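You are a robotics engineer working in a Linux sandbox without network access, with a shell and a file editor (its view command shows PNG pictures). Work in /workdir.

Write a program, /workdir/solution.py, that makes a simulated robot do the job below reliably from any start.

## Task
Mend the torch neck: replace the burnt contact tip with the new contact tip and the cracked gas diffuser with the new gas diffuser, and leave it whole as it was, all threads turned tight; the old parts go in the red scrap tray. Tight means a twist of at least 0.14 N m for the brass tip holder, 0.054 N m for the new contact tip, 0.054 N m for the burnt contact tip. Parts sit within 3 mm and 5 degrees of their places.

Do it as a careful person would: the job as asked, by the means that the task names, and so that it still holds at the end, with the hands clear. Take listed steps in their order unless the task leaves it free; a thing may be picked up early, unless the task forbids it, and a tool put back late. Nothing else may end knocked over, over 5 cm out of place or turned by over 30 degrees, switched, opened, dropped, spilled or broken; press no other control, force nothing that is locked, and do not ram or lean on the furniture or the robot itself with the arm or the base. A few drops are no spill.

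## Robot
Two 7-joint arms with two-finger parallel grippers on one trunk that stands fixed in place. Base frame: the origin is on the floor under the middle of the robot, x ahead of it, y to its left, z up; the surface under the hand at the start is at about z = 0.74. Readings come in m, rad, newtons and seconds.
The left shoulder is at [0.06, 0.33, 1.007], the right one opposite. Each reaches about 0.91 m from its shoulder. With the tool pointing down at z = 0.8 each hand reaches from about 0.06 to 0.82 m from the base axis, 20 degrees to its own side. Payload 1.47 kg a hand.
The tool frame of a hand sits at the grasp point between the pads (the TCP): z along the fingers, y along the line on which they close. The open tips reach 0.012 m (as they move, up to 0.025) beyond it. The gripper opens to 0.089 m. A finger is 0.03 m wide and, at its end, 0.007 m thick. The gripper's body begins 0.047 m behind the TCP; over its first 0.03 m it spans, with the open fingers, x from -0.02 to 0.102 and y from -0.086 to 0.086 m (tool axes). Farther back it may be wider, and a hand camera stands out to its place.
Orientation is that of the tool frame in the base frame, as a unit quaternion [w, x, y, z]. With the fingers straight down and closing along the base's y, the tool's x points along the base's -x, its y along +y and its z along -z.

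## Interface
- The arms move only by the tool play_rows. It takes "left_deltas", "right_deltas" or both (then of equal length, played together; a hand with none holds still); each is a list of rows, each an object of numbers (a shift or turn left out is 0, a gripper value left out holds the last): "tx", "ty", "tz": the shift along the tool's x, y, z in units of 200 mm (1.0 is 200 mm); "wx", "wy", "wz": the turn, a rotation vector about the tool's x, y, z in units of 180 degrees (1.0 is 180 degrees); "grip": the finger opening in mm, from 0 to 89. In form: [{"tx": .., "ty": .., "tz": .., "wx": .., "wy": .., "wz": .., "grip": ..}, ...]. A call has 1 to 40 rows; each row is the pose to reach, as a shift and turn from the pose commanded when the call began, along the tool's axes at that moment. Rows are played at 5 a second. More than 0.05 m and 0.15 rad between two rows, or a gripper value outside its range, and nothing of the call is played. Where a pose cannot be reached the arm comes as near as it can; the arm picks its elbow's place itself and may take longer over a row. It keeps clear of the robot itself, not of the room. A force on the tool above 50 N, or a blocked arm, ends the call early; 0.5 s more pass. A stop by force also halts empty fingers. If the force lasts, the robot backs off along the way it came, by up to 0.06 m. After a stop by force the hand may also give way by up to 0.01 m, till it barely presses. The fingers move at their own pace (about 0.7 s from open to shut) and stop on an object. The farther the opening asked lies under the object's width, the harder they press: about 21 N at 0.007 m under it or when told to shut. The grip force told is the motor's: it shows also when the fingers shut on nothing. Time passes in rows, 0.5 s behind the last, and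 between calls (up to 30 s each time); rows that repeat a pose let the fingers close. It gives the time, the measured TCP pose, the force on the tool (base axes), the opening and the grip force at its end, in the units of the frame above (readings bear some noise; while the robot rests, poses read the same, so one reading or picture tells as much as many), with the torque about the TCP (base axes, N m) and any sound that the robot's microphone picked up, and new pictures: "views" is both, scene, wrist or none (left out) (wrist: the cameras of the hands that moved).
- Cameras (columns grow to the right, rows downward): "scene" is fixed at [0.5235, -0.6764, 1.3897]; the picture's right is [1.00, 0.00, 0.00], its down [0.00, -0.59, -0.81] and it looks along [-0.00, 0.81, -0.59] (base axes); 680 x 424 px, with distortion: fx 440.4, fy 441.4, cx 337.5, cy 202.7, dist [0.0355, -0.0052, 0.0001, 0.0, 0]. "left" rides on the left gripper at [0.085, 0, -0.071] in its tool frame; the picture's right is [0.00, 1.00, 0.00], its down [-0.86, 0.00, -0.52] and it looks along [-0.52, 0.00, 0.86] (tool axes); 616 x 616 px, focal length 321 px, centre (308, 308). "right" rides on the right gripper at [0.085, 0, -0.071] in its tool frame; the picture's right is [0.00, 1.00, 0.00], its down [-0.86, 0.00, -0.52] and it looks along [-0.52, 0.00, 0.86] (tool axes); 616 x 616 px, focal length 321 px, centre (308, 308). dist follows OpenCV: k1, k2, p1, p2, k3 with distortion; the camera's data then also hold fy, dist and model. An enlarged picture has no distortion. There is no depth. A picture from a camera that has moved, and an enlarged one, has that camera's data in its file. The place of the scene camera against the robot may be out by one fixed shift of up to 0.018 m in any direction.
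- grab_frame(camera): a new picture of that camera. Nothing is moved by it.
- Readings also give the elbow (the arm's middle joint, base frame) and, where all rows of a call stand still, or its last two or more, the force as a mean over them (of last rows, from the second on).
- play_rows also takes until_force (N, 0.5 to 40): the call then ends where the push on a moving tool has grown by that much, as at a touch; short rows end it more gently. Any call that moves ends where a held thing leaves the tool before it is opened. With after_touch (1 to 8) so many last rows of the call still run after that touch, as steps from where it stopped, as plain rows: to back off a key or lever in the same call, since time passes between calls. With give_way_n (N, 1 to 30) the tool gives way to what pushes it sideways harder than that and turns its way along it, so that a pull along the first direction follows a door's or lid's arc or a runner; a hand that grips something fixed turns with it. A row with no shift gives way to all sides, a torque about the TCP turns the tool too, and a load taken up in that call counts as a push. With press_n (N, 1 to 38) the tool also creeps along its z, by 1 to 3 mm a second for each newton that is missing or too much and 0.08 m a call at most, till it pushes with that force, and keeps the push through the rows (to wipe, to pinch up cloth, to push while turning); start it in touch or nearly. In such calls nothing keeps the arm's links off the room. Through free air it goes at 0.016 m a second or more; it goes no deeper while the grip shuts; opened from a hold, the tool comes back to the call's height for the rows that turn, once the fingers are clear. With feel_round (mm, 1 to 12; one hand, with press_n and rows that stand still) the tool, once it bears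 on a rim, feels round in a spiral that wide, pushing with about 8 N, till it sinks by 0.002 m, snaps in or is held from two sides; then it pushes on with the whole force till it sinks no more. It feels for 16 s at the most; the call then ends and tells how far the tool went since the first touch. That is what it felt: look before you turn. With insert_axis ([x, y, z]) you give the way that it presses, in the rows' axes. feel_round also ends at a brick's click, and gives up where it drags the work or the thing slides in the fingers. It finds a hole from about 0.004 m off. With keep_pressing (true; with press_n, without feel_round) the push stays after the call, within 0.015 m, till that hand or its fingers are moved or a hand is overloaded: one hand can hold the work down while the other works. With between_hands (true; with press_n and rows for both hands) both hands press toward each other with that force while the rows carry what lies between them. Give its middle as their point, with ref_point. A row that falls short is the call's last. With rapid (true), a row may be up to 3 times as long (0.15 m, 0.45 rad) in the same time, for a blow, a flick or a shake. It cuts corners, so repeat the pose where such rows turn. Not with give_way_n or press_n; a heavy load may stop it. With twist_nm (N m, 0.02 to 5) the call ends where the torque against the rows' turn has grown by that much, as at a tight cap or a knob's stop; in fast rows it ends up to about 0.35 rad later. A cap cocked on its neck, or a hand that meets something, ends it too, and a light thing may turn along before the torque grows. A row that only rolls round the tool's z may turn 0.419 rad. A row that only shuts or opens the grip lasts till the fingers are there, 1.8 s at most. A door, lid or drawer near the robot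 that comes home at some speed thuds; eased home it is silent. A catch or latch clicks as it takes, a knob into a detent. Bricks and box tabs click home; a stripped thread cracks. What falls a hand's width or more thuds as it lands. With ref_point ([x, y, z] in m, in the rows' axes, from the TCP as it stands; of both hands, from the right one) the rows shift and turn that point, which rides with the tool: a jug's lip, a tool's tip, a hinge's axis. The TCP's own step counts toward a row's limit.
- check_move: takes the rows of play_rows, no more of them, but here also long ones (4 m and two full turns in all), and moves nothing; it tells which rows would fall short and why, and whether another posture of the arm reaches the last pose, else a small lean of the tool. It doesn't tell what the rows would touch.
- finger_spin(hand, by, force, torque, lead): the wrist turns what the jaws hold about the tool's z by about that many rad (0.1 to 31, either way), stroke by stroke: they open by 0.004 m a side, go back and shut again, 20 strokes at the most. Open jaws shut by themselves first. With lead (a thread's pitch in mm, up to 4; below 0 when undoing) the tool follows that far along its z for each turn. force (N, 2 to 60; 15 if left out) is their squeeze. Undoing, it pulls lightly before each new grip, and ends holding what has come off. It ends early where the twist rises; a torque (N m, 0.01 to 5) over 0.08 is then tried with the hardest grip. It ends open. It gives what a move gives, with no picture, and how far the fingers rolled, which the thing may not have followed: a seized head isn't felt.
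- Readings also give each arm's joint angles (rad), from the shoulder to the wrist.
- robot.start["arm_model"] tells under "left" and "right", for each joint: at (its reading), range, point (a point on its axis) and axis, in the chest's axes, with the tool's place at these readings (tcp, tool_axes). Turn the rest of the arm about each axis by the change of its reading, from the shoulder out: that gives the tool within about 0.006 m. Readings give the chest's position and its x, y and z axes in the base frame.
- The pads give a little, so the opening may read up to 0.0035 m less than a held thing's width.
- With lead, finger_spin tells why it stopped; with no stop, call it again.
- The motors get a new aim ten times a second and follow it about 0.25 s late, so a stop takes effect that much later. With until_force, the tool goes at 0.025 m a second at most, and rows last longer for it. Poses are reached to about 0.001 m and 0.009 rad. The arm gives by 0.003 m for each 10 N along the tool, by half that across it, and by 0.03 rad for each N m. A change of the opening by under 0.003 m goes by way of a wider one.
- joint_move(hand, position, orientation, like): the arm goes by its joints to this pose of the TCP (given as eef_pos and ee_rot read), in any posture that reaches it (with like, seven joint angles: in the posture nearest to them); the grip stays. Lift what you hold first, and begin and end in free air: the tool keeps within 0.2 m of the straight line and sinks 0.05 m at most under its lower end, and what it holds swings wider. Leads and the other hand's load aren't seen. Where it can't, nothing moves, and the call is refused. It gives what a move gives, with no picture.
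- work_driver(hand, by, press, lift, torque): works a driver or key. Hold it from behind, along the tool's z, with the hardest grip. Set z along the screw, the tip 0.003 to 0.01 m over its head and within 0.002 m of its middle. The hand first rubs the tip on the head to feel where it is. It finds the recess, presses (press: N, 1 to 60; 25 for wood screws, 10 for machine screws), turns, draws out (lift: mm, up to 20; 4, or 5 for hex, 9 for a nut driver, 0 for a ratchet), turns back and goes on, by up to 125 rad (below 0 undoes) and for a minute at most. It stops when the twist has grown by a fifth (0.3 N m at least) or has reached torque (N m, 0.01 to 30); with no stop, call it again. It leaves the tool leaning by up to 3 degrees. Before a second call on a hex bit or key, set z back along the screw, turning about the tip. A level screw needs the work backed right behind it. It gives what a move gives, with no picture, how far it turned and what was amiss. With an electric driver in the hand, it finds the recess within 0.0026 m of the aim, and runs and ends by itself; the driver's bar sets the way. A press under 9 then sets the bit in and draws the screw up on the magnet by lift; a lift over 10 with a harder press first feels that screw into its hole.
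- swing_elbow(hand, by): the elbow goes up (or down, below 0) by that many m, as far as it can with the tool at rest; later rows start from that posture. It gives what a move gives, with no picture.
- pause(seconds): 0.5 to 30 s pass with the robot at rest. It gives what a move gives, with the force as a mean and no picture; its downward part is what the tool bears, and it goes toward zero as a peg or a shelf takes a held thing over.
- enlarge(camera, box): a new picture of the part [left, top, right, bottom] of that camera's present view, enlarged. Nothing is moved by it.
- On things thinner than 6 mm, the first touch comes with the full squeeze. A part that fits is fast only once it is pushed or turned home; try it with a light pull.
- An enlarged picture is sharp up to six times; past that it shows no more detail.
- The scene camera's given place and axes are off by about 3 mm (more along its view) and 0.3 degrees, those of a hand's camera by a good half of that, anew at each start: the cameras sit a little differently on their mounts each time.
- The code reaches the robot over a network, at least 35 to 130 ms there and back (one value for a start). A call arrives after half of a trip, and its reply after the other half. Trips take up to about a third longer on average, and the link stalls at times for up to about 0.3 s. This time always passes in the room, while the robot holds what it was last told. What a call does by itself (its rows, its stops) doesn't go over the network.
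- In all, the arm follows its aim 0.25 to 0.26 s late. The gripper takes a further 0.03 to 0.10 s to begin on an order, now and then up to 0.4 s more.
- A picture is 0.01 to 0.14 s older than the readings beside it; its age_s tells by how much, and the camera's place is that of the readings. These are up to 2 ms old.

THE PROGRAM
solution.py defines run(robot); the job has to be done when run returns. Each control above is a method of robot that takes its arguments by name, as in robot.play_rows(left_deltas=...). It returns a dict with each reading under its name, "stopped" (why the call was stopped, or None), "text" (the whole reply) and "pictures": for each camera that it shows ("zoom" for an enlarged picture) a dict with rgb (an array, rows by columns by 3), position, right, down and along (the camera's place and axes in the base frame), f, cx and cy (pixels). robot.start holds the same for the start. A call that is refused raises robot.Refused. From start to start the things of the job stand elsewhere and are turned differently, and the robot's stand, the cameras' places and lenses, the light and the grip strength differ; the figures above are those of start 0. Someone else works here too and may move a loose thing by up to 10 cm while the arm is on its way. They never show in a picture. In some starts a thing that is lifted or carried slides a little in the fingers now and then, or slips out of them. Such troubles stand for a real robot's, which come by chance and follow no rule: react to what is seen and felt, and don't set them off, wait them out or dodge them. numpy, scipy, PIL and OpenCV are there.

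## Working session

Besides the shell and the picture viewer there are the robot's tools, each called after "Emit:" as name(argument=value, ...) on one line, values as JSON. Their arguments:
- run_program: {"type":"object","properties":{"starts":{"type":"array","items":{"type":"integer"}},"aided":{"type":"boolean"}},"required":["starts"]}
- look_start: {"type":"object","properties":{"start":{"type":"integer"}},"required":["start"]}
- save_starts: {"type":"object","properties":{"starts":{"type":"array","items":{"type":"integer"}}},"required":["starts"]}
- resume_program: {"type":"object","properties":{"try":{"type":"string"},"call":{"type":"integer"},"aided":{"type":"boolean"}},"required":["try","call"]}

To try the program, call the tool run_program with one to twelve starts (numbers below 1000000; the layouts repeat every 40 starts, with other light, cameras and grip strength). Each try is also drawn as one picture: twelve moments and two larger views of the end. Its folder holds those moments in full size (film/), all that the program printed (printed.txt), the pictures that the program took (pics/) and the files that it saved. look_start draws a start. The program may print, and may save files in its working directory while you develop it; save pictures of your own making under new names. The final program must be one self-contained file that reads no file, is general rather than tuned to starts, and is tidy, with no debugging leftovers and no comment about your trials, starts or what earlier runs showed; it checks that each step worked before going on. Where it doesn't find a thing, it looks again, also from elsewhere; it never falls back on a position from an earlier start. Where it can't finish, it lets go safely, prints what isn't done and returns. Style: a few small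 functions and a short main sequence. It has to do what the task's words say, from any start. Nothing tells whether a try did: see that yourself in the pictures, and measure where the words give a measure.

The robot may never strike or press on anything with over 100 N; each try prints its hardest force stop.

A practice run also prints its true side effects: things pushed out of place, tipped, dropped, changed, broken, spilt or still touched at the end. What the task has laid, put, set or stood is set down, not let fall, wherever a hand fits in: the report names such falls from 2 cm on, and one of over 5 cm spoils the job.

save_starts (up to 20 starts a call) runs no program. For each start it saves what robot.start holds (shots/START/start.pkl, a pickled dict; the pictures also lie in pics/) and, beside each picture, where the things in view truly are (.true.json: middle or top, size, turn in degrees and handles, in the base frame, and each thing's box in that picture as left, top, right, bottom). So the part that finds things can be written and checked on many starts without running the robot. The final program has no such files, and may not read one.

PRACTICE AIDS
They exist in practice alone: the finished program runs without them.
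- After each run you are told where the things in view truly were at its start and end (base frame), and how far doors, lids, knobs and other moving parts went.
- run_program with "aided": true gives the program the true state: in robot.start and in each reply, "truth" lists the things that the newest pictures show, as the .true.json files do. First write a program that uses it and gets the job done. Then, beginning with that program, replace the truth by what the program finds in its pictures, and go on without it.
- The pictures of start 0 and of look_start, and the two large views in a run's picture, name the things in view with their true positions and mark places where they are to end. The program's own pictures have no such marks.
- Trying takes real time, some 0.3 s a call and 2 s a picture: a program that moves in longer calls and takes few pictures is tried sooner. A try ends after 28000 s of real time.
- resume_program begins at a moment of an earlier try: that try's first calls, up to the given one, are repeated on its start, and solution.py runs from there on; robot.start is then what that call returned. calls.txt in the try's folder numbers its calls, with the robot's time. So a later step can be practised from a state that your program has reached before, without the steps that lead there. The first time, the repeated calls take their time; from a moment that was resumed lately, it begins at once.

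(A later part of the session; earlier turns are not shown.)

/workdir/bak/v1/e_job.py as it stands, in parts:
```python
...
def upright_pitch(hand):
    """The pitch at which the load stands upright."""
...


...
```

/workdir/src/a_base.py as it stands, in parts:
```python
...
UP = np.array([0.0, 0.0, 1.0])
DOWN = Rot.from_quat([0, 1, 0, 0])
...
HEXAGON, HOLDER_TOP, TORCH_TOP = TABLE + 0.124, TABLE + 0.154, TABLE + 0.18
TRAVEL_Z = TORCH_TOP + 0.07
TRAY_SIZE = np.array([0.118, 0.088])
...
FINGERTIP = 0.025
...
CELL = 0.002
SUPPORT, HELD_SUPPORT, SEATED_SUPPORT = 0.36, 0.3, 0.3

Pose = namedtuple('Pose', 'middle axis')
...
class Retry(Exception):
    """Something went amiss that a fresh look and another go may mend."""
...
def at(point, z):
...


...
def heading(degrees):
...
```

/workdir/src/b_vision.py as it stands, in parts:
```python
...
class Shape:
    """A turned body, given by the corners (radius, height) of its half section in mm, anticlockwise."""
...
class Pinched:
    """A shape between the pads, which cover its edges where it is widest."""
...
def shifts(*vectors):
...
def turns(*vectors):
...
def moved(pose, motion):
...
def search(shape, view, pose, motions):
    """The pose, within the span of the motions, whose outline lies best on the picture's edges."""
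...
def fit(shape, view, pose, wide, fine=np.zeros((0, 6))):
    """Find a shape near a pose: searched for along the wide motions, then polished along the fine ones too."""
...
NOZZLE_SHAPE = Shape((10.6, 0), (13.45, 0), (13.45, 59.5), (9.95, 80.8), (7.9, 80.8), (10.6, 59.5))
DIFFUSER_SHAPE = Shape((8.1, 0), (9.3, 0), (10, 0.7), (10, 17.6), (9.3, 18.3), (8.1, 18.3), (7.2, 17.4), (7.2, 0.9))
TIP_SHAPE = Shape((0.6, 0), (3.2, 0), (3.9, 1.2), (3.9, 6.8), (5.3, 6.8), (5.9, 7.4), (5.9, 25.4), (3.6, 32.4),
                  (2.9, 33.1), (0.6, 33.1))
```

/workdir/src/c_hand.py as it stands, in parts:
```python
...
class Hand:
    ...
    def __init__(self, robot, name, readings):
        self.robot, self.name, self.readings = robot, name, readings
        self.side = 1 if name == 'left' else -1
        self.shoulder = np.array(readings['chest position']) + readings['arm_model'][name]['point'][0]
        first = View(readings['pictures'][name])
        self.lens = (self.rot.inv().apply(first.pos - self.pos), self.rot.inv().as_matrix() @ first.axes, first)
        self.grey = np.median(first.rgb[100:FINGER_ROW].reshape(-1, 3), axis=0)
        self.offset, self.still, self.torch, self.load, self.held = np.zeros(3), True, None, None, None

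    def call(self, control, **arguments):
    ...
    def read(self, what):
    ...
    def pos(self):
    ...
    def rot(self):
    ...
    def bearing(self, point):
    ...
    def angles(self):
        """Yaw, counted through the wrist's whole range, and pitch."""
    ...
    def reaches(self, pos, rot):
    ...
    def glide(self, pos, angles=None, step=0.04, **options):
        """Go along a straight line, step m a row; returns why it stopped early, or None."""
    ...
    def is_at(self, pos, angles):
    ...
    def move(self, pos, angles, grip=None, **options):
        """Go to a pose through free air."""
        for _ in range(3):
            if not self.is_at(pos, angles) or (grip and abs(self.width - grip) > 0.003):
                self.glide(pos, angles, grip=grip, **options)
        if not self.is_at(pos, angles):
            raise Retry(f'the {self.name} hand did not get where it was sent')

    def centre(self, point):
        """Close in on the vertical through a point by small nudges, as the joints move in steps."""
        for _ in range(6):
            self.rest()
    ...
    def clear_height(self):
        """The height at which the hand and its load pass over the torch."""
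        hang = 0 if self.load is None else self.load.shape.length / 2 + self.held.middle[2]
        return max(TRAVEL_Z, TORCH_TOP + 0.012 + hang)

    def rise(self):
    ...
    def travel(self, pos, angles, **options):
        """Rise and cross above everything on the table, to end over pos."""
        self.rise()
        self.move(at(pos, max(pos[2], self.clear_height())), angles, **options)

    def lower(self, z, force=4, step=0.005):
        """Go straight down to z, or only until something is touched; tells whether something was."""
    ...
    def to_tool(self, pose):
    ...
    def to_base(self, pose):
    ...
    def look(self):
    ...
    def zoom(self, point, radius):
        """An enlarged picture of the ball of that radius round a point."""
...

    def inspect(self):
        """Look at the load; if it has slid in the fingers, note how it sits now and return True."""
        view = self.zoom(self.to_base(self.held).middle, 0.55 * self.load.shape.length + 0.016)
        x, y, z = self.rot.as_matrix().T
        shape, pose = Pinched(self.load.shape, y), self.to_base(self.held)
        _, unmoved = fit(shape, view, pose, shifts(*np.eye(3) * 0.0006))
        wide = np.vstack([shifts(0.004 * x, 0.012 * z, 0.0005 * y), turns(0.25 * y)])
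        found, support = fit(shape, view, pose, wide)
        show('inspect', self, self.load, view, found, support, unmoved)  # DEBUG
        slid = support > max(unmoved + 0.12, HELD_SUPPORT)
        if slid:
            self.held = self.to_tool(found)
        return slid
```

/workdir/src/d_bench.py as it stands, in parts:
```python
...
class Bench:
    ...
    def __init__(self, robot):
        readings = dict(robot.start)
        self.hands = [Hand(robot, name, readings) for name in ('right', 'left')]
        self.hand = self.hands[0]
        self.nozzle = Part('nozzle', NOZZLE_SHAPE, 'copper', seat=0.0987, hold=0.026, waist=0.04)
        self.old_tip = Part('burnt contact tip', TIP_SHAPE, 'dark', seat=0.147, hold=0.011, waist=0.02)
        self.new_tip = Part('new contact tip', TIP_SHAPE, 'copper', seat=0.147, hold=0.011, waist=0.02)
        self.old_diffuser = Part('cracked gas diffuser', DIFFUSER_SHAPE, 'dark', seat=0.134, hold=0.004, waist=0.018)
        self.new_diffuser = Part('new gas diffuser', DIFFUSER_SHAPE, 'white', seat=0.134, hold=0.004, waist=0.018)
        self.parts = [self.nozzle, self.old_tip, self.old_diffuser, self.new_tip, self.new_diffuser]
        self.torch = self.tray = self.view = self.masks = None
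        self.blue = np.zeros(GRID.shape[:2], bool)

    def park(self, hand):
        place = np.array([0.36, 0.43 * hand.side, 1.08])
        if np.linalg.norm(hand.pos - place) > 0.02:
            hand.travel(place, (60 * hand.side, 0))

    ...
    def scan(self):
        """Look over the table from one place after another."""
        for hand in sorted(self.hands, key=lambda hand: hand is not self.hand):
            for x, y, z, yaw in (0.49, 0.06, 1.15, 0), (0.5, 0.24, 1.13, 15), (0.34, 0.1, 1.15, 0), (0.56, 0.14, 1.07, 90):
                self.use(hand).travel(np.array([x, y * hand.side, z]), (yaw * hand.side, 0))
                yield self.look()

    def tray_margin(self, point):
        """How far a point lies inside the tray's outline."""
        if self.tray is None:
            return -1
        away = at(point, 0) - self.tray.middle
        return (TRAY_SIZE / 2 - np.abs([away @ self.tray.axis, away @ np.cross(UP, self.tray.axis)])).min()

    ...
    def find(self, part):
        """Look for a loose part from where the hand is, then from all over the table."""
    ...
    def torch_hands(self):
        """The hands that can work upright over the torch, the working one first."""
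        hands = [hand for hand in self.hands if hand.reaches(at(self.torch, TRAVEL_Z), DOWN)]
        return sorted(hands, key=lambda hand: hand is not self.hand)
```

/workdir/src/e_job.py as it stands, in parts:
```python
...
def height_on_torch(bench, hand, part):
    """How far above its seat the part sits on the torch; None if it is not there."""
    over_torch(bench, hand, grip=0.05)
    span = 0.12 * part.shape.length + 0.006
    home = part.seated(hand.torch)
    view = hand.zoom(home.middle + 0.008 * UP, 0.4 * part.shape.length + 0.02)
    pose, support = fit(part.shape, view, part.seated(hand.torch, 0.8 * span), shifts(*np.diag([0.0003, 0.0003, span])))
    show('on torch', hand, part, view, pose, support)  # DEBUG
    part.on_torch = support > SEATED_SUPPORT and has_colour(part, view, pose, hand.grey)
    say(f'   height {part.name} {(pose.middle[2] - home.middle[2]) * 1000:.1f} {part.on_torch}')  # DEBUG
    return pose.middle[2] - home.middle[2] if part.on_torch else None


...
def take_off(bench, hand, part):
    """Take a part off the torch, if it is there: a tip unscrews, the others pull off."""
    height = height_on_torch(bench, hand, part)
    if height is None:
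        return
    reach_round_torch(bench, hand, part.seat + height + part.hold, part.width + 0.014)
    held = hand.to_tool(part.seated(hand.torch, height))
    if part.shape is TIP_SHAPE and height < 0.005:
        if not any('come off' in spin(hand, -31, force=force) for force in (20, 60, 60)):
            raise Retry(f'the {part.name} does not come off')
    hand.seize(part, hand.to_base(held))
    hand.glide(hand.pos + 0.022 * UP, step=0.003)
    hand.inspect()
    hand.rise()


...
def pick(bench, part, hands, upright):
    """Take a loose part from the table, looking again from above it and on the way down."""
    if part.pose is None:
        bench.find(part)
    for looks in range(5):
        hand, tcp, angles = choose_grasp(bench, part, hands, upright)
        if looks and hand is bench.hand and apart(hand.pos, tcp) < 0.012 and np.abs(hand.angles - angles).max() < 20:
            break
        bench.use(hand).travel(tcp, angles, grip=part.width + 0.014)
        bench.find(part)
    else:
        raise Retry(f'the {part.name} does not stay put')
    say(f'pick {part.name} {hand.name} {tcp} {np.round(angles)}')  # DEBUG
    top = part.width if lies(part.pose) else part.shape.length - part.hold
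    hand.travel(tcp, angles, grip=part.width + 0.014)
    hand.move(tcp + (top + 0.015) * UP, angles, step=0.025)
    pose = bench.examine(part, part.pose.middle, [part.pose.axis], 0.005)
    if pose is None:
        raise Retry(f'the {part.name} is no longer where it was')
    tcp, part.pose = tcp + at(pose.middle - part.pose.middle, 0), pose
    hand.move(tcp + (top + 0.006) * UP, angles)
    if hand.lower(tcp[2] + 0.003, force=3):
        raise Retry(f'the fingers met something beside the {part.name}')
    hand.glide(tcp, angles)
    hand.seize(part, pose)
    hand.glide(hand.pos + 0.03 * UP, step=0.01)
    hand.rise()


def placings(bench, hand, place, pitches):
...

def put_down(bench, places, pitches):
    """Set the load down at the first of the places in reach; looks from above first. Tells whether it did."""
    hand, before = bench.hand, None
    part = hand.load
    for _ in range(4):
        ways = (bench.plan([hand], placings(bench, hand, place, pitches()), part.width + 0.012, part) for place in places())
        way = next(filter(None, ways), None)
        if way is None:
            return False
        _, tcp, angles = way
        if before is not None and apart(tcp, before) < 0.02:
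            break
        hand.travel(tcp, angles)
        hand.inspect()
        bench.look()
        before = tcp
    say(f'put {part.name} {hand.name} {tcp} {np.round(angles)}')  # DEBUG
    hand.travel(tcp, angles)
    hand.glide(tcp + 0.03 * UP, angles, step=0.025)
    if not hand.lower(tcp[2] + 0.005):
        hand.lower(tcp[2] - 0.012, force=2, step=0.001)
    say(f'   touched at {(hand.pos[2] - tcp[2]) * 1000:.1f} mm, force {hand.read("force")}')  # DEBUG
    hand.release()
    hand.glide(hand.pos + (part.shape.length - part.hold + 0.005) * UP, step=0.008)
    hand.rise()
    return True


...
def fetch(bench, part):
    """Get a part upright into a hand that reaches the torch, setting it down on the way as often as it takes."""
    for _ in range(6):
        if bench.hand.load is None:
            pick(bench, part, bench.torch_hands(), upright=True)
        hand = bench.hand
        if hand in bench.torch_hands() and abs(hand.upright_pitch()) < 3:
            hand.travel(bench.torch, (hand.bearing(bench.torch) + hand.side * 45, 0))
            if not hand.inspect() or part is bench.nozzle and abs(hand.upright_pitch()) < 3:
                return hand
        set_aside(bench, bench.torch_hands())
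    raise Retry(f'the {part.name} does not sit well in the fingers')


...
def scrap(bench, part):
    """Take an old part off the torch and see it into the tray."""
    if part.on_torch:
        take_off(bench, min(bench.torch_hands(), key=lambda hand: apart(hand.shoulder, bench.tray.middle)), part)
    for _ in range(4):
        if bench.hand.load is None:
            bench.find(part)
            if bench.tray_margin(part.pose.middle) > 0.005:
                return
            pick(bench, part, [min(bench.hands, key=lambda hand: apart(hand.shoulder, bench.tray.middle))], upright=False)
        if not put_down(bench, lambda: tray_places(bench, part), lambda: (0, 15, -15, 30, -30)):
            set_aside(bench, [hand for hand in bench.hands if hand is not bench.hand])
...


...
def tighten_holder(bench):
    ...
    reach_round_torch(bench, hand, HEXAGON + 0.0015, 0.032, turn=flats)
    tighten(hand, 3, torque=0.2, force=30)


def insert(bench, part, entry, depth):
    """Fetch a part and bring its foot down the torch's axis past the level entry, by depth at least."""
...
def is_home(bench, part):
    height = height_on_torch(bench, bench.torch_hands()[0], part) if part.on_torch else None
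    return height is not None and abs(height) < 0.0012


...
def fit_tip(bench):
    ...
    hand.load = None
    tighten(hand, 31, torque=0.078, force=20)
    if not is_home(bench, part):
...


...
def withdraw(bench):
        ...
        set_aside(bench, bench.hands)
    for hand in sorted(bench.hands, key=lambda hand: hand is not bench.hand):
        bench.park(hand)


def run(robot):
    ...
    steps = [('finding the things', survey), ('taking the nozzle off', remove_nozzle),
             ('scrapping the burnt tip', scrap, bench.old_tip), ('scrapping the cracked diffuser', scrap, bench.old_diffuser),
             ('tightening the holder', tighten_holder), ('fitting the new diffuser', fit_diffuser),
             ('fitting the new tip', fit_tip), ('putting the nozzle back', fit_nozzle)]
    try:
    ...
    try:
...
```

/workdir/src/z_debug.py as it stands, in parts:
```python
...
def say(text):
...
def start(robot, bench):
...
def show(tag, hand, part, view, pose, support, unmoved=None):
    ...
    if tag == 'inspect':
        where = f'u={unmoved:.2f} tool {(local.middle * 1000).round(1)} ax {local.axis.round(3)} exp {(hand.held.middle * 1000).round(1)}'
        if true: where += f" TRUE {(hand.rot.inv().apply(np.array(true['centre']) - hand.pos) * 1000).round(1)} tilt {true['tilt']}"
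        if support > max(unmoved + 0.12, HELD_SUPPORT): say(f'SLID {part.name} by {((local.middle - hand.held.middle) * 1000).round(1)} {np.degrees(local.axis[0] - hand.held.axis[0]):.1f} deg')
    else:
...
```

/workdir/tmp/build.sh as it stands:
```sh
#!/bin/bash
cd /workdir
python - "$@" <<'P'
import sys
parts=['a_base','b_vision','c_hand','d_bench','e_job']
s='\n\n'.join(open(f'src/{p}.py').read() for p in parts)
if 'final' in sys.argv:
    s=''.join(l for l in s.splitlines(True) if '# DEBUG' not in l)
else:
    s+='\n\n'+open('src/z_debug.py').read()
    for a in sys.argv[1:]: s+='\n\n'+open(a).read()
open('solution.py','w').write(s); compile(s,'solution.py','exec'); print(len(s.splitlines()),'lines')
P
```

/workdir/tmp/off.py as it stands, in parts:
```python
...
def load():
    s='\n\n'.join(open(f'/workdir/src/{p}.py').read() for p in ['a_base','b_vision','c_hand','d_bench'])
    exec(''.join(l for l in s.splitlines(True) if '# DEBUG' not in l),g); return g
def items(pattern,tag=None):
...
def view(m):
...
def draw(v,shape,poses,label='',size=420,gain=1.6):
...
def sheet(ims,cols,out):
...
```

```bash
cd /workdir && python - <<'P'
import re
s=open('src/b_vision.py').read()
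s=s[:s.index('TIP_SHAPE = ')]+'''TIP_SHAPE = Shape((0.6, 0), (3.2, 0), (4, 1.2), (4, 6.8), (5.45, 6.8), (6.05, 7.4), (6.05, 25.4), (3.8, 32.4),
                  (3.1, 33.1), (0.6, 33.1))
'''
open('src/b_vision.py','w').write(s)
P
cat > tmp/o3.py <<'P'
import sys,time; sys.path.insert(0,'/workdir/tmp')
from off import *
G=load(); globals().update({k:v for k,v in G.items() if k not in('__name__',)})
np.set_printoptions(precision=2,suppress=True,linewidth=200)
from multiprocessing import Pool
cv2.setNumThreads(1)
SH={'noz':NOZZLE_SHAPE,'tip':TIP_SHAPE,'dif':DIFFUSER_SHAPE}
def kind(n): return 'noz' if 'nozzle' in n else 'tip' if 'tip' in n else 'dif'
def job(m):
    v=view(m); rot=Rot.from_quat(m['quat']); T=np.array(m['true']['centre'])
    x,y,z=rot.as_matrix().T; sh=Pinched(SH[kind(m['part'])],y)
    near=np.vstack([shifts(0.001*x,0.0015*z,0.0005*y),turns(0.03*y)])
    out=[]
    for d in (0,2,4,6,10):
        t=time.time()
        p,s=fit(sh,v,Pose(T+d*0.001*UP,UP),near); out.append([s,(p.middle-T)[2]*1000,time.time()-t])
    return m['part'],out
ms=[m for m in items('01[78]_start*',('inspect',)) if m['true'] and m['true']['tilt']<=2 and m['run'] not in('018_start7','018_start12')]
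print(len(ms), os.cpu_count())
with Pool(4) as p: res=p.map(job,ms)
for n in sorted({r[0] for r in res}):
    a=np.array([r[1] for r in res if r[0]==n]); print(n,len(a),'time',a[:,:,2].mean())
    for i,d in enumerate((0,2,4,6,10)): print('  ',d,'support',np.percentile(a[:,i,0],[0,10,50,90,100]),'dz',np.percentile(a[:,i,1],[0,10,50,90,100]))
P
python tmp/o3.py
```

```text
127 2
burnt contact tip 24 time 0.22752008239428204
   0 support [0.68 0.7  0.72 0.75 0.78] dz [-0.27 -0.18  0.3   0.8   1.01]
   2 support [0.68 0.69 0.72 0.75 0.79] dz [0.2  0.31 0.77 1.28 1.47]
   4 support [0.19 0.21 0.48 0.7  0.74] dz [1.46 1.89 2.89 3.32 3.52]
   6 support [0.16 0.17 0.19 0.22 0.25] dz [4.11 4.31 4.66 5.29 5.97]
   10 support [0.03 0.07 0.1  0.12 0.16] dz [ 8.29  8.4   9.02 10.16 11.13]
cracked gas diffuser 24 time 0.23529904683430988
   0 support [0.71 0.75 0.79 0.83 0.84] dz [-0.43 -0.37 -0.04  0.32  0.72]
   2 support [0.71 0.76 0.79 0.83 0.84] dz [-0.41 -0.31  0.02  0.32  0.7 ]
   4 support [0.06 0.08 0.13 0.57 0.59] dz [1.47 1.64 2.8  4.36 5.45]
   6 support [0.05 0.06 0.08 0.14 0.17] dz [4.3  4.96 6.45 7.23 7.42]
   10 support [0.04 0.05 0.07 0.11 0.13] dz [ 8.14  8.59  9.68 10.48 10.63]
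new contact tip 16 time 0.20825580656528472
   0 support [0.43 0.46 0.77 0.8  0.81] dz [-0.4  -0.27  0.17  0.56  1.58]
   2 support [0.25 0.46 0.77 0.8  0.81] dz [-0.    0.14  0.61  1.1   2.98]
   4 support [0.19 0.2  0.29 0.62 0.76] dz [1.47 1.82 2.85 3.73 5.18]
   6 support [0.13 0.15 0.19 0.22 0.36] dz [4.01 4.22 4.89 6.94 7.61]
   10 support [0.05 0.09 0.12 0.17 0.32] dz [ 8.22  8.48  9.04 11.   11.28]
new gas diffuser 12 time 0.21525926192601522
   0 support [0.28 0.33 0.71 0.77 0.78] dz [-0.28 -0.09  0.22  0.6   0.86]
   2 support [0.14 0.23 0.68 0.74 0.78] dz [-0.06  0.03  0.49  1.15  1.49]
   4 support [0.08 0.09 0.12 0.31 0.72] dz [0.95 2.09 2.82 4.89 5.13]
   6 support [0.07 0.07 0.09 0.11 0.16] dz [4.21 4.59 6.3  7.41 7.88]
   10 support [0.06 0.06 0.08 0.11 0.12] dz [ 8.56  8.67  9.82 10.93 11.09]
nozzle 51 time 0.26281164300208
   0 support [0.36 0.42 0.79 0.82 0.82] dz [-1.18 -0.25  0.22  0.67  1.5 ]
   2 support [0.35 0.41 0.79 0.82 0.82] dz [-0.78 -0.02  0.46  0.92  1.59]
   4 support [0.2  0.25 0.32 0.45 0.81] dz [0.55 1.54 2.87 4.64 5.68]
   6 support [0.11 0.2  0.25 0.29 0.34] dz [3.59 4.37 5.42 7.03 7.69]
   10 support [0.08 0.15 0.19 0.24 0.29] dz [ 7.98  8.18  8.69  9.83 10.98]
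```

```bash
cd /workdir && cat > tmp/o4.py <<'P'
exec(open('/workdir/tmp/o3.py').read().split('def job')[0])
def job(m):
    v=view(m); rot=Rot.from_quat(m['quat']); T=np.array(m['true']['centre'])
    x,y,z=rot.as_matrix().T; sh=Pinched(SH[kind(m['part'])],y)
    near=np.vstack([shifts(0.001*x,0.0015*z,0.0005*y),turns(0.03*y)])
    p,s=fit(sh,v,Pose(T,UP),near)
    return (draw(v,SH[kind(m['part'])],[p],f"{m['run'][4:]} {m['n']} {s:.2f} t{m['true']['tilt']}",size=300) if s<0.62 else None)
ms=[m for m in items('01[78]_start*',('inspect',)) if m['true'] and m['true']['tilt']<=2 and m['run'] not in('018_start7','018_start12') and ('new' in m['part'] or 'noz' in m['part'])]
with Pool(2) as p: res=[r for r in p.map(job,ms) if r is not None]
print(len(res)); sheet(res[:15],5,'/workdir/tmp/s.jpg')
P
python tmp/o4.py
```

```text
13
```

View /workdir/tmp/s.jpg

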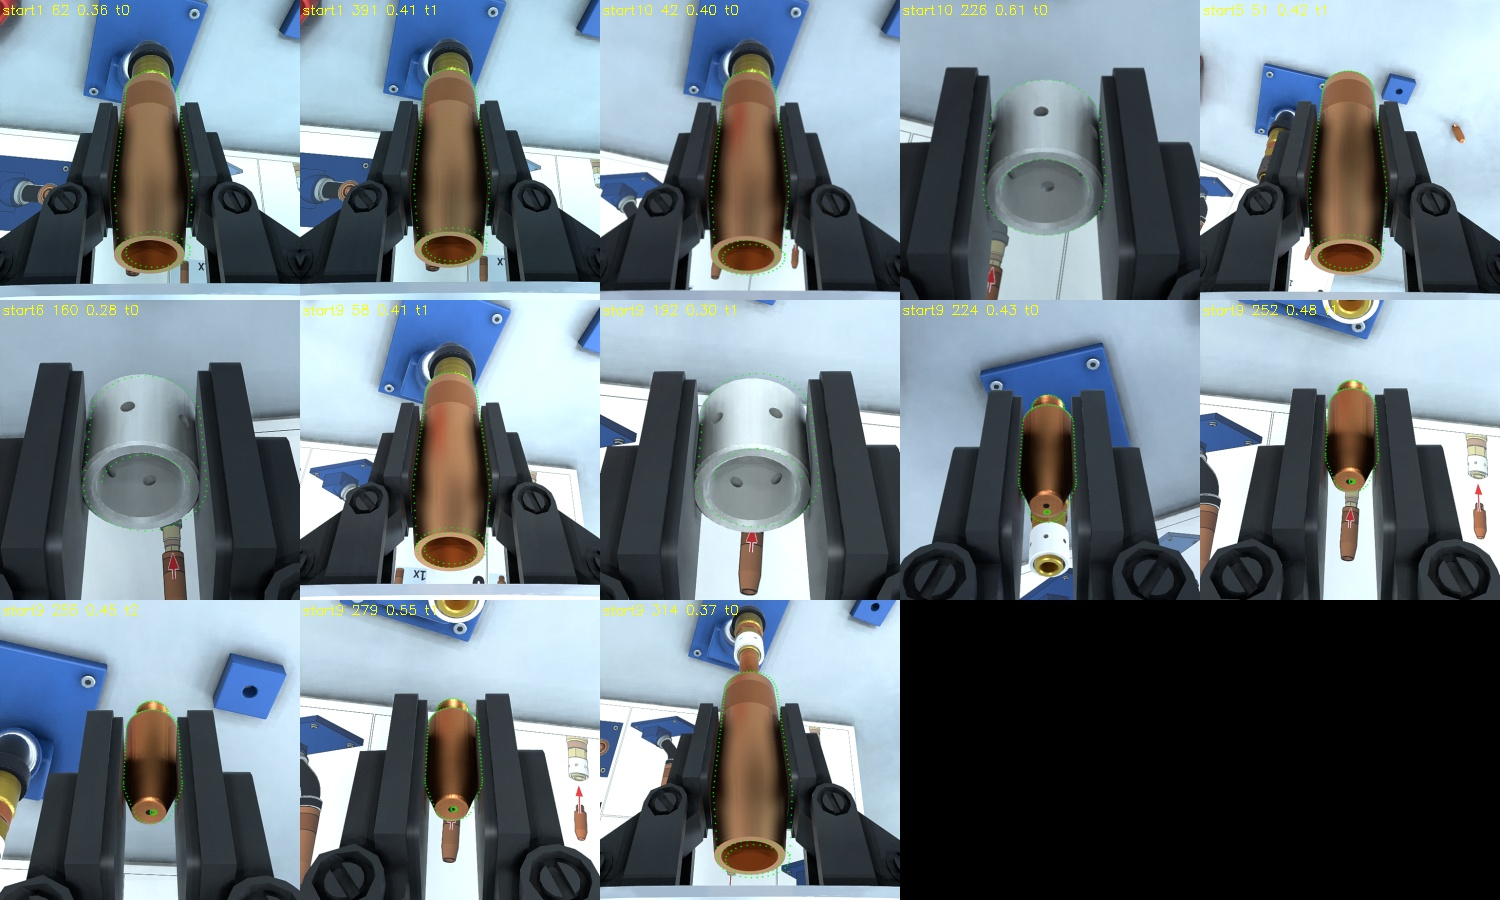

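```bash
cd /workdir && cat > tmp/o5.py <<'P'
exec(open('/workdir/tmp/o3.py').read().split('def job')[0])
def locate(shape0,v,pose,rot):
    x,y,z=rot.as_matrix().T; shape=Pinched(shape0,y)
    best,most=fit(shape,v,pose,np.vstack([shifts(0.001*x,0.0015*y,0.002*z),turns(0.03*y)])); n=1
    span=np.vstack([shifts(0.003*x,0.0015*y,0.004*z),turns(0.08*y)])
    for drop,tilt in product(np.arange(0.003,0.45*shape0.length,0.007),(0,0.16,-0.16)):
        if most>0.6: break
        p,s=fit(shape,v,moved(pose,np.r_[-drop*UP,tilt*y]),span); n+=1
        if s>most: best,most=p,s
    return best,most,n
def job(a):
    i,m=a; rng=np.random.default_rng(i)
    v=view(m); rot=Rot.from_quat(m['quat']); T=np.array(m['true']['centre']); sh=SH[kind(m['part'])]
    x,y,z=rot.as_matrix().T
    out=[]
    for case in range(2):
        d=rng.uniform(0.002,0.3*sh.length)*case; tilt=rng.normal()*0.08*case
        t=time.time()
        p,s,n=locate(sh,v,moved(Pose(T,UP),np.r_[d*UP+case*rng.normal()*0.001*x,tilt*y]),rot)
        e=rot.inv().apply(p.middle-T)*1000
        out.append([s,e[0],e[2],np.degrees(rot.inv().apply(p.axis)[0]),n,time.time()-t])
    return m['part'],out
ms=[m for m in items('01[78]_start*',('inspect',)) if m['true'] and m['true']['tilt']<=2 and m['run'] not in('018_start7','018_start12')]
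with Pool(2) as p: res=p.map(job,list(enumerate(ms)))
for n in sorted({r[0] for r in res}):
    a=np.array([r[1] for r in res if r[0]==n]); print(n,len(a))
    for i in range(2): print('  ',i,*[f'{k} {np.percentile(a[:,i,j],[0,10,50,90,100]).round(2 if j==0 else 1)}' for j,k in enumerate(['s','dx','dz','tilt','n'])],f't {a[:,i,5].max():.1f}')
P
python tmp/o5.py
```

```text
burnt contact tip 24
   0 s [0.68 0.69 0.72 0.75 0.78] dx [-0.4 -0.4 -0.2  0.1  0.3] dz [-1.1 -0.9 -0.4  0.2  0.3] tilt [-0.1  0.2  0.4  0.9  1.1] n [1. 1. 1. 1. 1.] t 1.1
   1 s [0.67 0.69 0.72 0.75 0.79] dx [-0.6 -0.3  0.6  1.2  1.6] dz [-2.6 -2.1 -1.2 -0.2  0.5] tilt [0.1 0.3 1.1 1.8 2.1] n [1. 1. 2. 2. 4.] t 1.3
cracked gas diffuser 24
   0 s [0.71 0.75 0.79 0.83 0.84] dx [-0.8 -0.6 -0.2  0.1  0.3] dz [-0.7 -0.3  0.   0.4  0.4] tilt [-0.2 -0.2  0.1  0.4  0.4] n [1. 1. 1. 1. 1.] t 0.9
   1 s [0.63 0.72 0.78 0.83 0.84] dx [-0.8 -0.6 -0.2  0.1  0.4] dz [-0.8 -0.3  0.   0.3  0.5] tilt [-0.3 -0.2  0.1  0.3  5.5] n [1. 1. 2. 2. 3.] t 0.4
new contact tip 16
   0 s [0.61 0.66 0.77 0.8  0.81] dx [-0.8 -0.8 -0.2  0.1  0.4] dz [-0.6 -0.5 -0.1  0.3  0.5] tilt [-29.4  -0.4   0.4   0.8   1.1] n [1. 1. 1. 1. 2.] t 1.2
   1 s [0.6  0.66 0.77 0.8  0.81] dx [-2.5 -0.8  0.1  0.9  1. ] dz [-1.6 -1.4 -0.3  0.6  2.1] tilt [-30.5  -0.4   0.8   1.4   1.8] n [1.  1.  2.  3.5 5. ] t 2.1
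new gas diffuser 12
   0 s [0.61 0.66 0.72 0.77 0.78] dx [-0.4 -0.   0.5  0.8  1. ] dz [-0.9 -0.7 -0.4  0.1  0.3] tilt [-0.3 -0.2  0.   0.1  0.2] n [1. 1. 1. 1. 1.] t 0.9
   1 s [0.61 0.66 0.72 0.77 0.78] dx [-0.4 -0.1  0.5  0.8  1. ] dz [-0.8 -0.6 -0.3  0.1  0.2] tilt [-0.3 -0.3  0.   0.2  0.3] n [1.  1.1 2.  2.  2. ] t 0.7
nozzle 51
   0 s [0.75 0.77 0.8  0.82 0.82] dx [-1.7 -0.7  0.1  1.1  1.7] dz [-0.9 -0.7 -0.2  0.2  0.4] tilt [-30.5  -1.2  -0.    0.7   1.2] n [1. 1. 1. 1. 1.] t 1.0
   1 s [0.6  0.61 0.79 0.81 0.83] dx [-4.6 -2.2 -0.1  1.3  1.9] dz [-3.9 -1.  -0.3  0.   0.6] tilt [-32.2  -1.4   0.1   3.    5.4] n [ 1.  1.  5.  9. 11.] t 2.2
```

```bash
cd /workdir && for s in 2 3 4 6 8 9 10 11 17; do grep -v "^\[.*\]       \." runs/018_start$s/log.txt | grep -B2 "put burnt\|put cracked" | grep -v "see#" | cut -c1-90 | tr '\n' ' ' | sed 's/\[ *[0-9.]*\] *//g; s/--//'; echo; done; python - <<'P'
import json,glob,numpy as np,pickle
for s in range(40):
    t=json.load(open(glob.glob(f'/workdir/shots/{s}/pics/*scene.true.json')[0]))
    t=t if isinstance(t,list) else t.get('things',t)
    n=[x for x in t if x['name']=='copper nozzle'][0]['centre']
    st=pickle.load(open(f'/workdir/shots/{s}/start.pkl','rb'))
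    r=[np.hypot(*(np.array(n[:2])-(np.array(st['chest position'])+st['arm_model'][h]['point'][0])[:2])) for h in('right','left')]
    print(s,np.round(n[:2],2),np.round(r,3),end=' | ' if s%3!=2 else '\n')
P
```

```text
tray [ 509. -302.] [ 89. 115.] 35 put burnt contact tip right [ 0.4964 -0.284   0.7797] [-45.   0.]  tray [ 510. -304.] [ 89. 119.] 35 put cracked gas diffuser right [ 0.5227 -0.3215  0.7731] [-60.   0.] 
tray [ 551. -254.] [ 89. 114.] 4 put burnt contact tip right [ 0.5497 -0.2316  0.78  ] [-75.   0.]  tray [ 552. -256.] [ 89. 119.] 4 put cracked gas diffuser right [ 0.5538 -0.2781  0.7732] [-90.   0.] 
tray [ 595. -304.] [ 89. 116.] 2 put burnt contact tip right [ 0.5939 -0.2826  0.7799] [-75.   0.]  tray [ 595. -306.] [ 89. 118.] 2 put cracked gas diffuser right [ 0.5957 -0.328   0.774 ] [-90.   0.] 
tray [ 450. -230.] [118.  88.] 55 put burnt contact tip right [ 0.4622 -0.213   0.7793] [-105.    0.]  tray [ 450. -230.] [119.  89.] 55 put cracked gas diffuser right [ 0.4375 -0.2483  0.7731] [-120.    0.] 
tray [ 530. -250.] [ 89. 118.] 5 put burnt contact tip right [ 0.5287 -0.2296  0.7827] [-60.   0.]  tray [ 530. -249.] [ 89. 119.] 5 put cracked gas diffuser right [ 0.5317 -0.2714  0.7737] [-90.   0.] 
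tray [552. -94.] [ 89. 119.] 71 put burnt contact tip left [ 0.5308 -0.0871  0.7809] [180.   0.]  tray [551. -95.] [ 89. 118.] 71 put cracked gas diffuser left [ 0.5671 -0.1008  0.7751] [-15.  15.] 
tray [444. -81.] [118.  88.] 90 put burnt contact tip right [ 0.4438 -0.0584  0.7792] [-75.   0.]  tray [445. -80.] [ 86. 116.] 0 put cracked gas diffuser right [ 0.4449 -0.1016  0.776 ] [-90.   0.] -- tray [444. -81.] [118.  88.] 90 put cracked gas diffuser right [ 0.444  -0.1026  0.7724] [-90.   0.] 
tray [ 487. -285.] [116.  88.] 55 put burnt contact tip right [ 0.5002 -0.2667  0.78  ] [-105.    0.]  tray [ 487. -285.] [119.  89.] 56 put cracked gas diffuser right [ 0.4746 -0.3033  0.7727] [-120.    0.] 
tray [ 552. -247.] [118.  89.] 74 put burnt contact tip right [ 0.5582 -0.2258  0.7792] [-90.   0.]  tray [ 552. -247.] [119.  88.] 74 put cracked gas diffuser right [ 0.5459 -0.2683  0.774 ] [-105.    0.] 
0 [0.6 0. ] [0.629 0.629] | 1 [0.55 0.05] [0.616 0.56 ] | 2 [ 0.55 -0.1 ] [0.537 0.648]
3 [ 0.55 -0.05] [0.56  0.616] | 4 [ 0.6 -0.1] [0.582 0.686] | 5 [0.6 0. ] [0.628 0.629]
6 [ 0.55 -0.05] [0.56  0.616] | 7 [0.6 0.1] [0.686 0.582] | 8 [ 0.55 -0.05] [0.56  0.616]
9 [0.64 0.05] [0.698 0.649] | 10 [0.55 0.05] [0.616 0.56 ] | 11 [ 0.55 -0.1 ] [0.537 0.648]
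12 [ 0.55 -0.1 ] [0.537 0.648] | 13 [ 0.55 -0.1 ] [0.537 0.648] | 14 [ 0.64 -0.05] [0.649 0.698]
15 [0.6 0. ] [0.628 0.629] | 16 [0.55 0.  ] [0.587 0.587] | 17 [ 0.55 -0.05] [0.56  0.616]
18 [0.55 0.1 ] [0.648 0.537] | 19 [ 0.6 -0.1] [0.582 0.686] | 20 [0.6 0.1] [0.686 0.582]
21 [0.55 0.  ] [0.587 0.587] | 22 [0.64 0.05] [0.698 0.649] | 23 [0.55 0.05] [0.616 0.56 ]
24 [0.55 0.1 ] [0.648 0.537] | 25 [0.55 0.  ] [0.586 0.587] | 26 [0.64 0.05] [0.698 0.649]
27 [ 0.55 -0.1 ] [0.537 0.648] | 28 [0.64 0.1 ] [0.726 0.628] | 29 [0.55 0.05] [0.616 0.56 ]
30 [0.6 0. ] [0.629 0.629] | 31 [ 0.6  -0.05] [0.604 0.656] | 32 [ 0.55 -0.05] [0.56  0.616]
33 [ 0.64 -0.05] [0.648 0.697] | 34 [0.6 0. ] [0.629 0.628] | 35 [0.6 0. ] [0.629 0.629]
36 [0.55 0.  ] [0.587 0.587] | 37 [0.55 0.05] [0.616 0.56 ] | 38 [0.55 0.1 ] [0.648 0.537]
39 [ 0.55 -0.05] [0.56  0.616] | 
```

```bash
cd /workdir && cat tmp/x2.py && grep -A14 "== tightening" runs/018_start2/log.txt | cut -c1-420 | tail -6
```

```text
def truth_line(hand, bench):
    hand.zoom(at(bench.torch, 0.88), 0.05)
    return ' '.join(f"{n[:12]}:{t['yaw']:.0f}/{t['centre'][2]}" for n, t in _dbg['truth'].items() if n in ('brass tip holder', 'burnt contact tip', 'cracked gas diffuser'))

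def ramp(hand, bench, degs):
    z0 = hand.call('pause', seconds=2)[hand.name + '_torque'][2]
    out = []
    for d in degs:
        hand.call('play_rows', **{hand.name + '_deltas': [dict(wz=d / 180)]})
        tz = np.mean([hand.call('pause', seconds=0.5)[hand.name + '_torque'][2] for _ in range(4)])
        out.append(f'{hand.angles[0]:.0f}:{tz:.2f}')
    print(' '.join(out))
    print(truth_line(hand, bench))

def run(robot):
    bench = Bench(robot)
    survey(bench); remove_nozzle(bench)
    hand = bench.torch_hands()[0]
    over_torch(bench, hand)
    print('before', truth_line(hand, bench))
    tighten_holder(bench)
    over_torch(bench, hand)
    print('tightened', truth_line(hand, bench))
    part = bench.old_tip
    reach_round_torch(bench, hand, part.seat + part.hold, part.width + 0.014, turn=150)
    hand.grip(0)
    ramp(hand, bench, [-2] * 10 + [-5] * 4)
    hand.grip(0.026)
    print(spin(hand, -3, force=60).split('\n')[-2:])
    over_torch(bench, hand)
    print('after', truth_line(hand, bench))
[ 292.8]       .142 r play_r 1  p[ 0.5453 -0.1001  0.8892] a[-59.9  -0.1] w32.2/0.1 F[ 0.2 -0.2 -0.1] Tz0.0 j[ 0.1  0.3  0.3  1.9 -0.1  1.  -1.6] 
[ 293.8]       .143 r pause 0  p[ 0.5453 -0.1001  0.8892] a[-59.9  -0.1] w32.2/0.0 F[-0.4 -0.4 -0.2] Tz0.0 j[ 0.1  0.3  0.3  1.9 -0.1  1.  -1.6] 
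[ 294.6]       .144 r play_r 1  p[ 0.5447 -0.0993  0.8892] a[-59.9  -0.1] w32.2/0.0 F[ 1.2  0.8 -0.7] Tz0.02 j[ 0.1  0.3  0.3  1.9 -0.1  1.  -1.6] 
[ 295.7]       .145 r pause 0  p[ 0.5447 -0.0994  0.8892] a[-60.   -0.1] w32.2/0.1 F[ 0.5 -0.1  0.7] Tz0.0 j[ 0.1  0.3  0.3  1.9 -0.1  1.  -1.6] 
[ 306.8]       .146 r finger 0 {'by': 3, 'lead': np.float64(1.25), 'torque': 0.2, 'force': 30} p[ 0.5447 -0.0993  0.8892] a[-69.4  -0.1] w26.5/0.0 F[-0.2  0.2  0.8] Tz-0.01 j[ 0.2  0.3  0.3  1.9 -0.1  1.  -1.4] !! ['fingers rolled: 0.035', 'strokes: 2', 'stopped: the twist at the wrist rose to the torque asked for']
[ 318.4]       .147 r finger 0 {'by': 3, 'lead': np.float64(1.25), 'torque': 0.2, 'force': 30} p[ 0.5447 -0.0991  0.8892] a[-72.8  -0.1] w26.7/0.1 F[-0.5  0.1 -0.5] Tz0.0 j[ 0.2  0.3  0.3  1.9 -0.1  1.  -1.3] !! ['fingers rolled: 0.017', 'strokes: 2', 'stopped: the twist at the wrist rose to the torque asked for']
```

```bash
cd /workdir && rm -rf bak/v2 && cp -r src bak/v2 && python - <<'P'
def sub(path, old, new):
    s=open(path).read(); assert s.count(old)==1,(path,old,s.count(old)); open(path,'w').write(s.replace(old,new))
A,C,D,E,Z=[f'src/{p}.py' for p in('a_base','c_hand','d_bench','e_job','z_debug')]
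sub(A,"SUPPORT, HELD_SUPPORT, SEATED_SUPPORT = 0.36, 0.3, 0.3","CLEAR_MATCH, FAIR_MATCH, FAINT_MATCH = 0.6, 0.36, 0.3")
sub(A,"TRAVEL_Z = TORCH_TOP + 0.07","TRAVEL_Z = TORCH_TOP + 0.08")
import re
for p in (D,E):
    s=open(p).read(); s=s.replace('SEATED_SUPPORT','FAINT_MATCH'); s=re.sub(r'\bSUPPORT \+ 0\.2','CLEAR_MATCH',s); s=re.sub(r'\bSUPPORT\b','FAIR_MATCH',s); open(p,'w').write(s)
# hand
sub(C,"        self.offset, self.still,","        self.home = {'position': self.pos.tolist(), 'orientation': self.read('ee_rot').tolist(),\n                     'like': self.read('joint angles').tolist()}\n        self.offset, self.still,")
sub(C,'''        if not self.is_at(pos, angles):
            raise Retry(f'the {self.name} hand did not get where it was sent')
''','''        if not self.is_at(pos, angles):
            self.glide(at(self.pos, TRAVEL_Z + 0.07), step=0.025)
            if self.pos[2] > TRAVEL_Z + 0.04:
                self.call('joint_move', hand=self.name, **self.home)
            raise Retry(f'the {self.name} hand did not get where it was sent')
''')
sub(C,'''        """Go to a pose through free air."""''','''        """Go to a pose through free air; an arm that cannot get there rises and takes up its first posture."""''')
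sub(C,"TORCH_TOP + 0.012 + hang","TORCH_TOP + 0.035 + hang")
sub(C,'''        """Rise and cross above everything on the table, to end over pos."""
        self.rise()
        self.move(at(pos, max(pos[2], self.clear_height())), angles, **options)
''','''        """Rise and cross above everything on the table, to end over pos; wide turns are made upright."""
        self.rise()
        z, (yaw, pitch) = max(pos[2], self.clear_height()), self.angles
        if abs(angles[0] - yaw) > 35 and max(abs(angles[1]), abs(pitch)) > 20:
            for point, turn in (self.pos, yaw), (pos, angles[0]):
                self.move(at(self.shoulder + 0.48 * heading(self.bearing(point)), z), (turn, 0))
        self.move(at(pos, z), angles, **options)
''')
s=open(C).read()
s=s[:s.index('    def inspect(self):')]+'''    def inspect(self):
        """Look at the load and note how it sits in the fingers; tells whether it sits as it did."""
        length, expected, (x, y, z) = self.load.shape.length, self.to_base(self.held), self.rot.as_matrix().T
        view, shape = self.zoom(expected.middle, 0.55 * length + 0.016), Pinched(self.load.shape, y)
        near = np.vstack([shifts(0.001 * x, 0.0015 * y, 0.002 * z), turns(0.03 * y)])
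        far = np.vstack([shifts(0.003 * x, 0.0015 * y, 0.004 * z), turns(0.08 * y)])
        fits = [fit(shape, view, expected, near)]
        for drop, tilt in product(np.arange(0.003, 0.45 * length, 0.007), (0, 0.16, -0.16, 0.32, -0.32)):
            if fits[-1][1] > CLEAR_MATCH:
                break
            fits.append(fit(shape, view, search(shape, view, moved(expected, np.r_[-drop * UP, tilt * y]), far), near))
        pose, match = max(fits, key=lambda found: found[1])
        same = np.linalg.norm(np.array([x, z]) @ (pose.middle - expected.middle)) < 0.003 and pose.axis @ expected.axis > 0.999
        show('inspect', self, self.load, view, pose, match, same)  # DEBUG
        if match > FAIR_MATCH and not same:
            self.held = Pose(self.to_tool(pose).middle * [1, 0, 1], self.to_tool(pose).axis)
        return match > FAIR_MATCH and same
'''
open(C,'w').write(s)
sub(Z,"where = f'u={unmoved:.2f} tool","where = f'same={unmoved} tool")
sub(Z,"if support > max(unmoved + 0.12, HELD_SUPPORT): say(f'SLID {part.name} by","if not unmoved or support < CLEAR_MATCH: say(f'SLID s={support:.2f} {part.name} by")
# bench
sub(D,"'dark', seat=0.147,","'dark', seat=0.1475,"); sub(D,"'copper', seat=0.147,","'copper', seat=0.1475,")
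sub(D,'''        for hand in sorted(self.hands, key=lambda hand: hand is not self.hand):
            for x, y''','''        for hand in self.by_turn(self.hands)[:1 if self.hand.load else 2]:
            for x, y''')
sub(D,'''    def park(self, hand):''','''    def by_turn(self, hands):
        """These hands, the working one first."""
        return sorted(hands, key=lambda hand: hand is not self.hand)

    def park(self, hand):''')
sub(D,'''        hands = [hand for hand in self.hands if hand.reaches(at(self.torch, TRAVEL_Z), DOWN)]
        return sorted(hands, key=lambda hand: hand is not self.hand)
''','''        return self.by_turn(hand for hand in self.hands if hand.reaches(at(self.torch, TRAVEL_Z + 0.006), DOWN))
''')
sub(D,'''    def tray_margin(self, point):''','''    def find_tray(self):
        if not (self.look() or any(self.scan())):
            raise Retry('the tray is nowhere to be seen')

    def tray_margin(self, point):''')
# job
sub(E,'''    hand.glide(hand.pos + 0.022 * UP, step=0.003)
    hand.inspect()
    hand.rise()
''','''    for _ in range(2):
        hand.glide(hand.pos + 0.018 * UP, step=0.003)
    hand.rise()
    hand.inspect()
''')
sub(E,'''    hand.glide(hand.pos + 0.03 * UP, step=0.01)
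    hand.rise()
''','''    hand.glide(hand.pos + 0.03 * UP, step=0.01)
    hand.rise()
    hand.inspect()
''')
sub(E,"def put_down(bench, places, pitches):","def put_down(bench, places, pitches, look):")
sub(E,'''        hand.inspect()
        bench.look()
''','''        hand.inspect()
        look()
''')
sub(E,'''    hand.glide(tcp + 0.03 * UP, angles, step=0.025)
    if not hand.lower(tcp[2] + 0.005):''','''    hand.glide(tcp + (0.02 + 0.4 * part.shape.length) * UP, angles, step=0.025)
    if not hand.lower(tcp[2] + 0.007):''')
sub(E,"put_down(bench, places, pitches):\n        raise","put_down(bench, places, pitches, bench.look):\n        raise")
sub(E,"lambda: (0, 15, -15, 30, -30)):","lambda: (0, 15, -15, 30, -30), bench.find_tray):")
sub(E,'''            bench.find(part)
            if bench.tray_margin''','''            bench.find(part)
            bench.find_tray()
            if bench.tray_margin''')
sub(E,'''            if not hand.inspect() or part is bench.nozzle and abs(hand.upright_pitch()) < 3:
                return hand
''','''            if hand.inspect() and abs(hand.held.middle[0]) < 0.003:
                return hand
''')
sub(E,"abs(height) < 0.0012","abs(height) < 0.0018")
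sub(E,"torque=0.2, force=30","torque=0.21, force=30")
sub(E,"torque=0.078","torque=0.08")
sub(E,'''    for hand in sorted(bench.hands, key=lambda hand: hand is not bench.hand):''','''    for hand in bench.by_turn(bench.hands):''')
sub(E,'''             ('scrapping the burnt tip', scrap, bench.old_tip), ('scrapping the cracked diffuser', scrap, bench.old_diffuser),
             ('tightening the holder', tighten_holder), ('fitting the new diffuser', fit_diffuser),
''','''             ('scrapping the cracked diffuser', scrap, bench.old_diffuser), ('tightening the holder', tighten_holder),
             ('scrapping the burnt tip', scrap, bench.old_tip), ('checking the tray', scrap, bench.old_diffuser),
             ('fitting the new diffuser', fit_diffuser),
''')
P
grep -n "hand.move(start + 0.005" -B4 -A3 src/e_job.py; grep -h "on torch cracked" runs/018_start*/log.txt | cut -c1-150 | head -5
```

```text
293-    hand = fetch(bench, part)
294-    angles = (hand.angles[0], hand.upright_pitch())
295-    home = part.seated(hand.torch).middle - orient(*angles).apply(hand.held.middle)
296-    start = home + (entry - part.seat) * UP
297:    hand.move(start + 0.005 * UP, angles, step=0.02)
298-    hand.centre(start)
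299-    hand.lower(home[2] - 0.001, force=3, step=0.0015)
300-    say(f'   insert {part.name}: in by {(start - hand.pos) * 1000} force {hand.read("force")}')  # DEBUG
[ 246.0]    see#104 on torch cracked gas diffuser r s=0.59 [0.5454 0.05   0.8834] ax [0. 0. 1.] TRUE [0.545, 0.05, 0.883] tilt 0
[ 247.6]    see#98 on torch cracked gas diffuser r s=0.62 [ 0.5452 -0.1     0.8829] ax [0. 0. 1.] TRUE [0.545, -0.1, 0.883] tilt 0
[ 270.7]    see#114 on torch cracked gas diffuser r s=0.10 [ 0.5451 -0.0998  0.8836] ax [0. 0. 1.] TRUE [0.454, -0.198, 0.763] tilt 0
[ 252.2]    see#102 on torch cracked gas diffuser r s=0.57 [ 0.5453 -0.0499  0.8831] ax [0. 0. 1.] TRUE [0.545, -0.05, 0.883] tilt 0
[ 243.1]    see#100 on torch cracked gas diffuser r s=0.61 [ 0.5451 -0.0997  0.8828] ax [0. 0. 1.] TRUE [0.545, -0.1, 0.883] tilt 0
```

```bash
cd /workdir && python - <<'P'
def sub(path, old, new):
    s=open(path).read(); assert s.count(old)==1,(path,old,s.count(old)); open(path,'w').write(s.replace(old,new))
A,C,D,E,Z=[f'src/{p}.py' for p in('a_base','c_hand','d_bench','e_job','z_debug')]
sub(E,'''    hand.move(start + 0.005 * UP, angles, step=0.02)
    hand.centre(start)
''','''    hand.move(at(start, hand.pos[2]), angles)
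    hand.lower(start[2] + 0.005)
    hand.centre(start)
''')
sub(E,'''        if hand in bench.torch_hands() and abs(hand.upright_pitch()) < 3:
            hand.travel(bench.torch, (hand.bearing(bench.torch) + hand.side * 45, 0))
            if hand.inspect() and abs(hand.held.middle[0]) < 0.003:
''','''        aside, _, low = np.abs(hand.held.middle - (FINGERTIP + part.hold - part.shape.length / 2) * UP)
        if hand in bench.torch_hands() and abs(hand.upright_pitch()) < 3 and aside < 0.003 and low < 0.004:
            hand.travel(bench.torch, (hand.bearing(bench.torch) + hand.side * 45, 0))
            if hand.inspect():
''')
P
tmp/build.sh
```

```text
1144 lines
```

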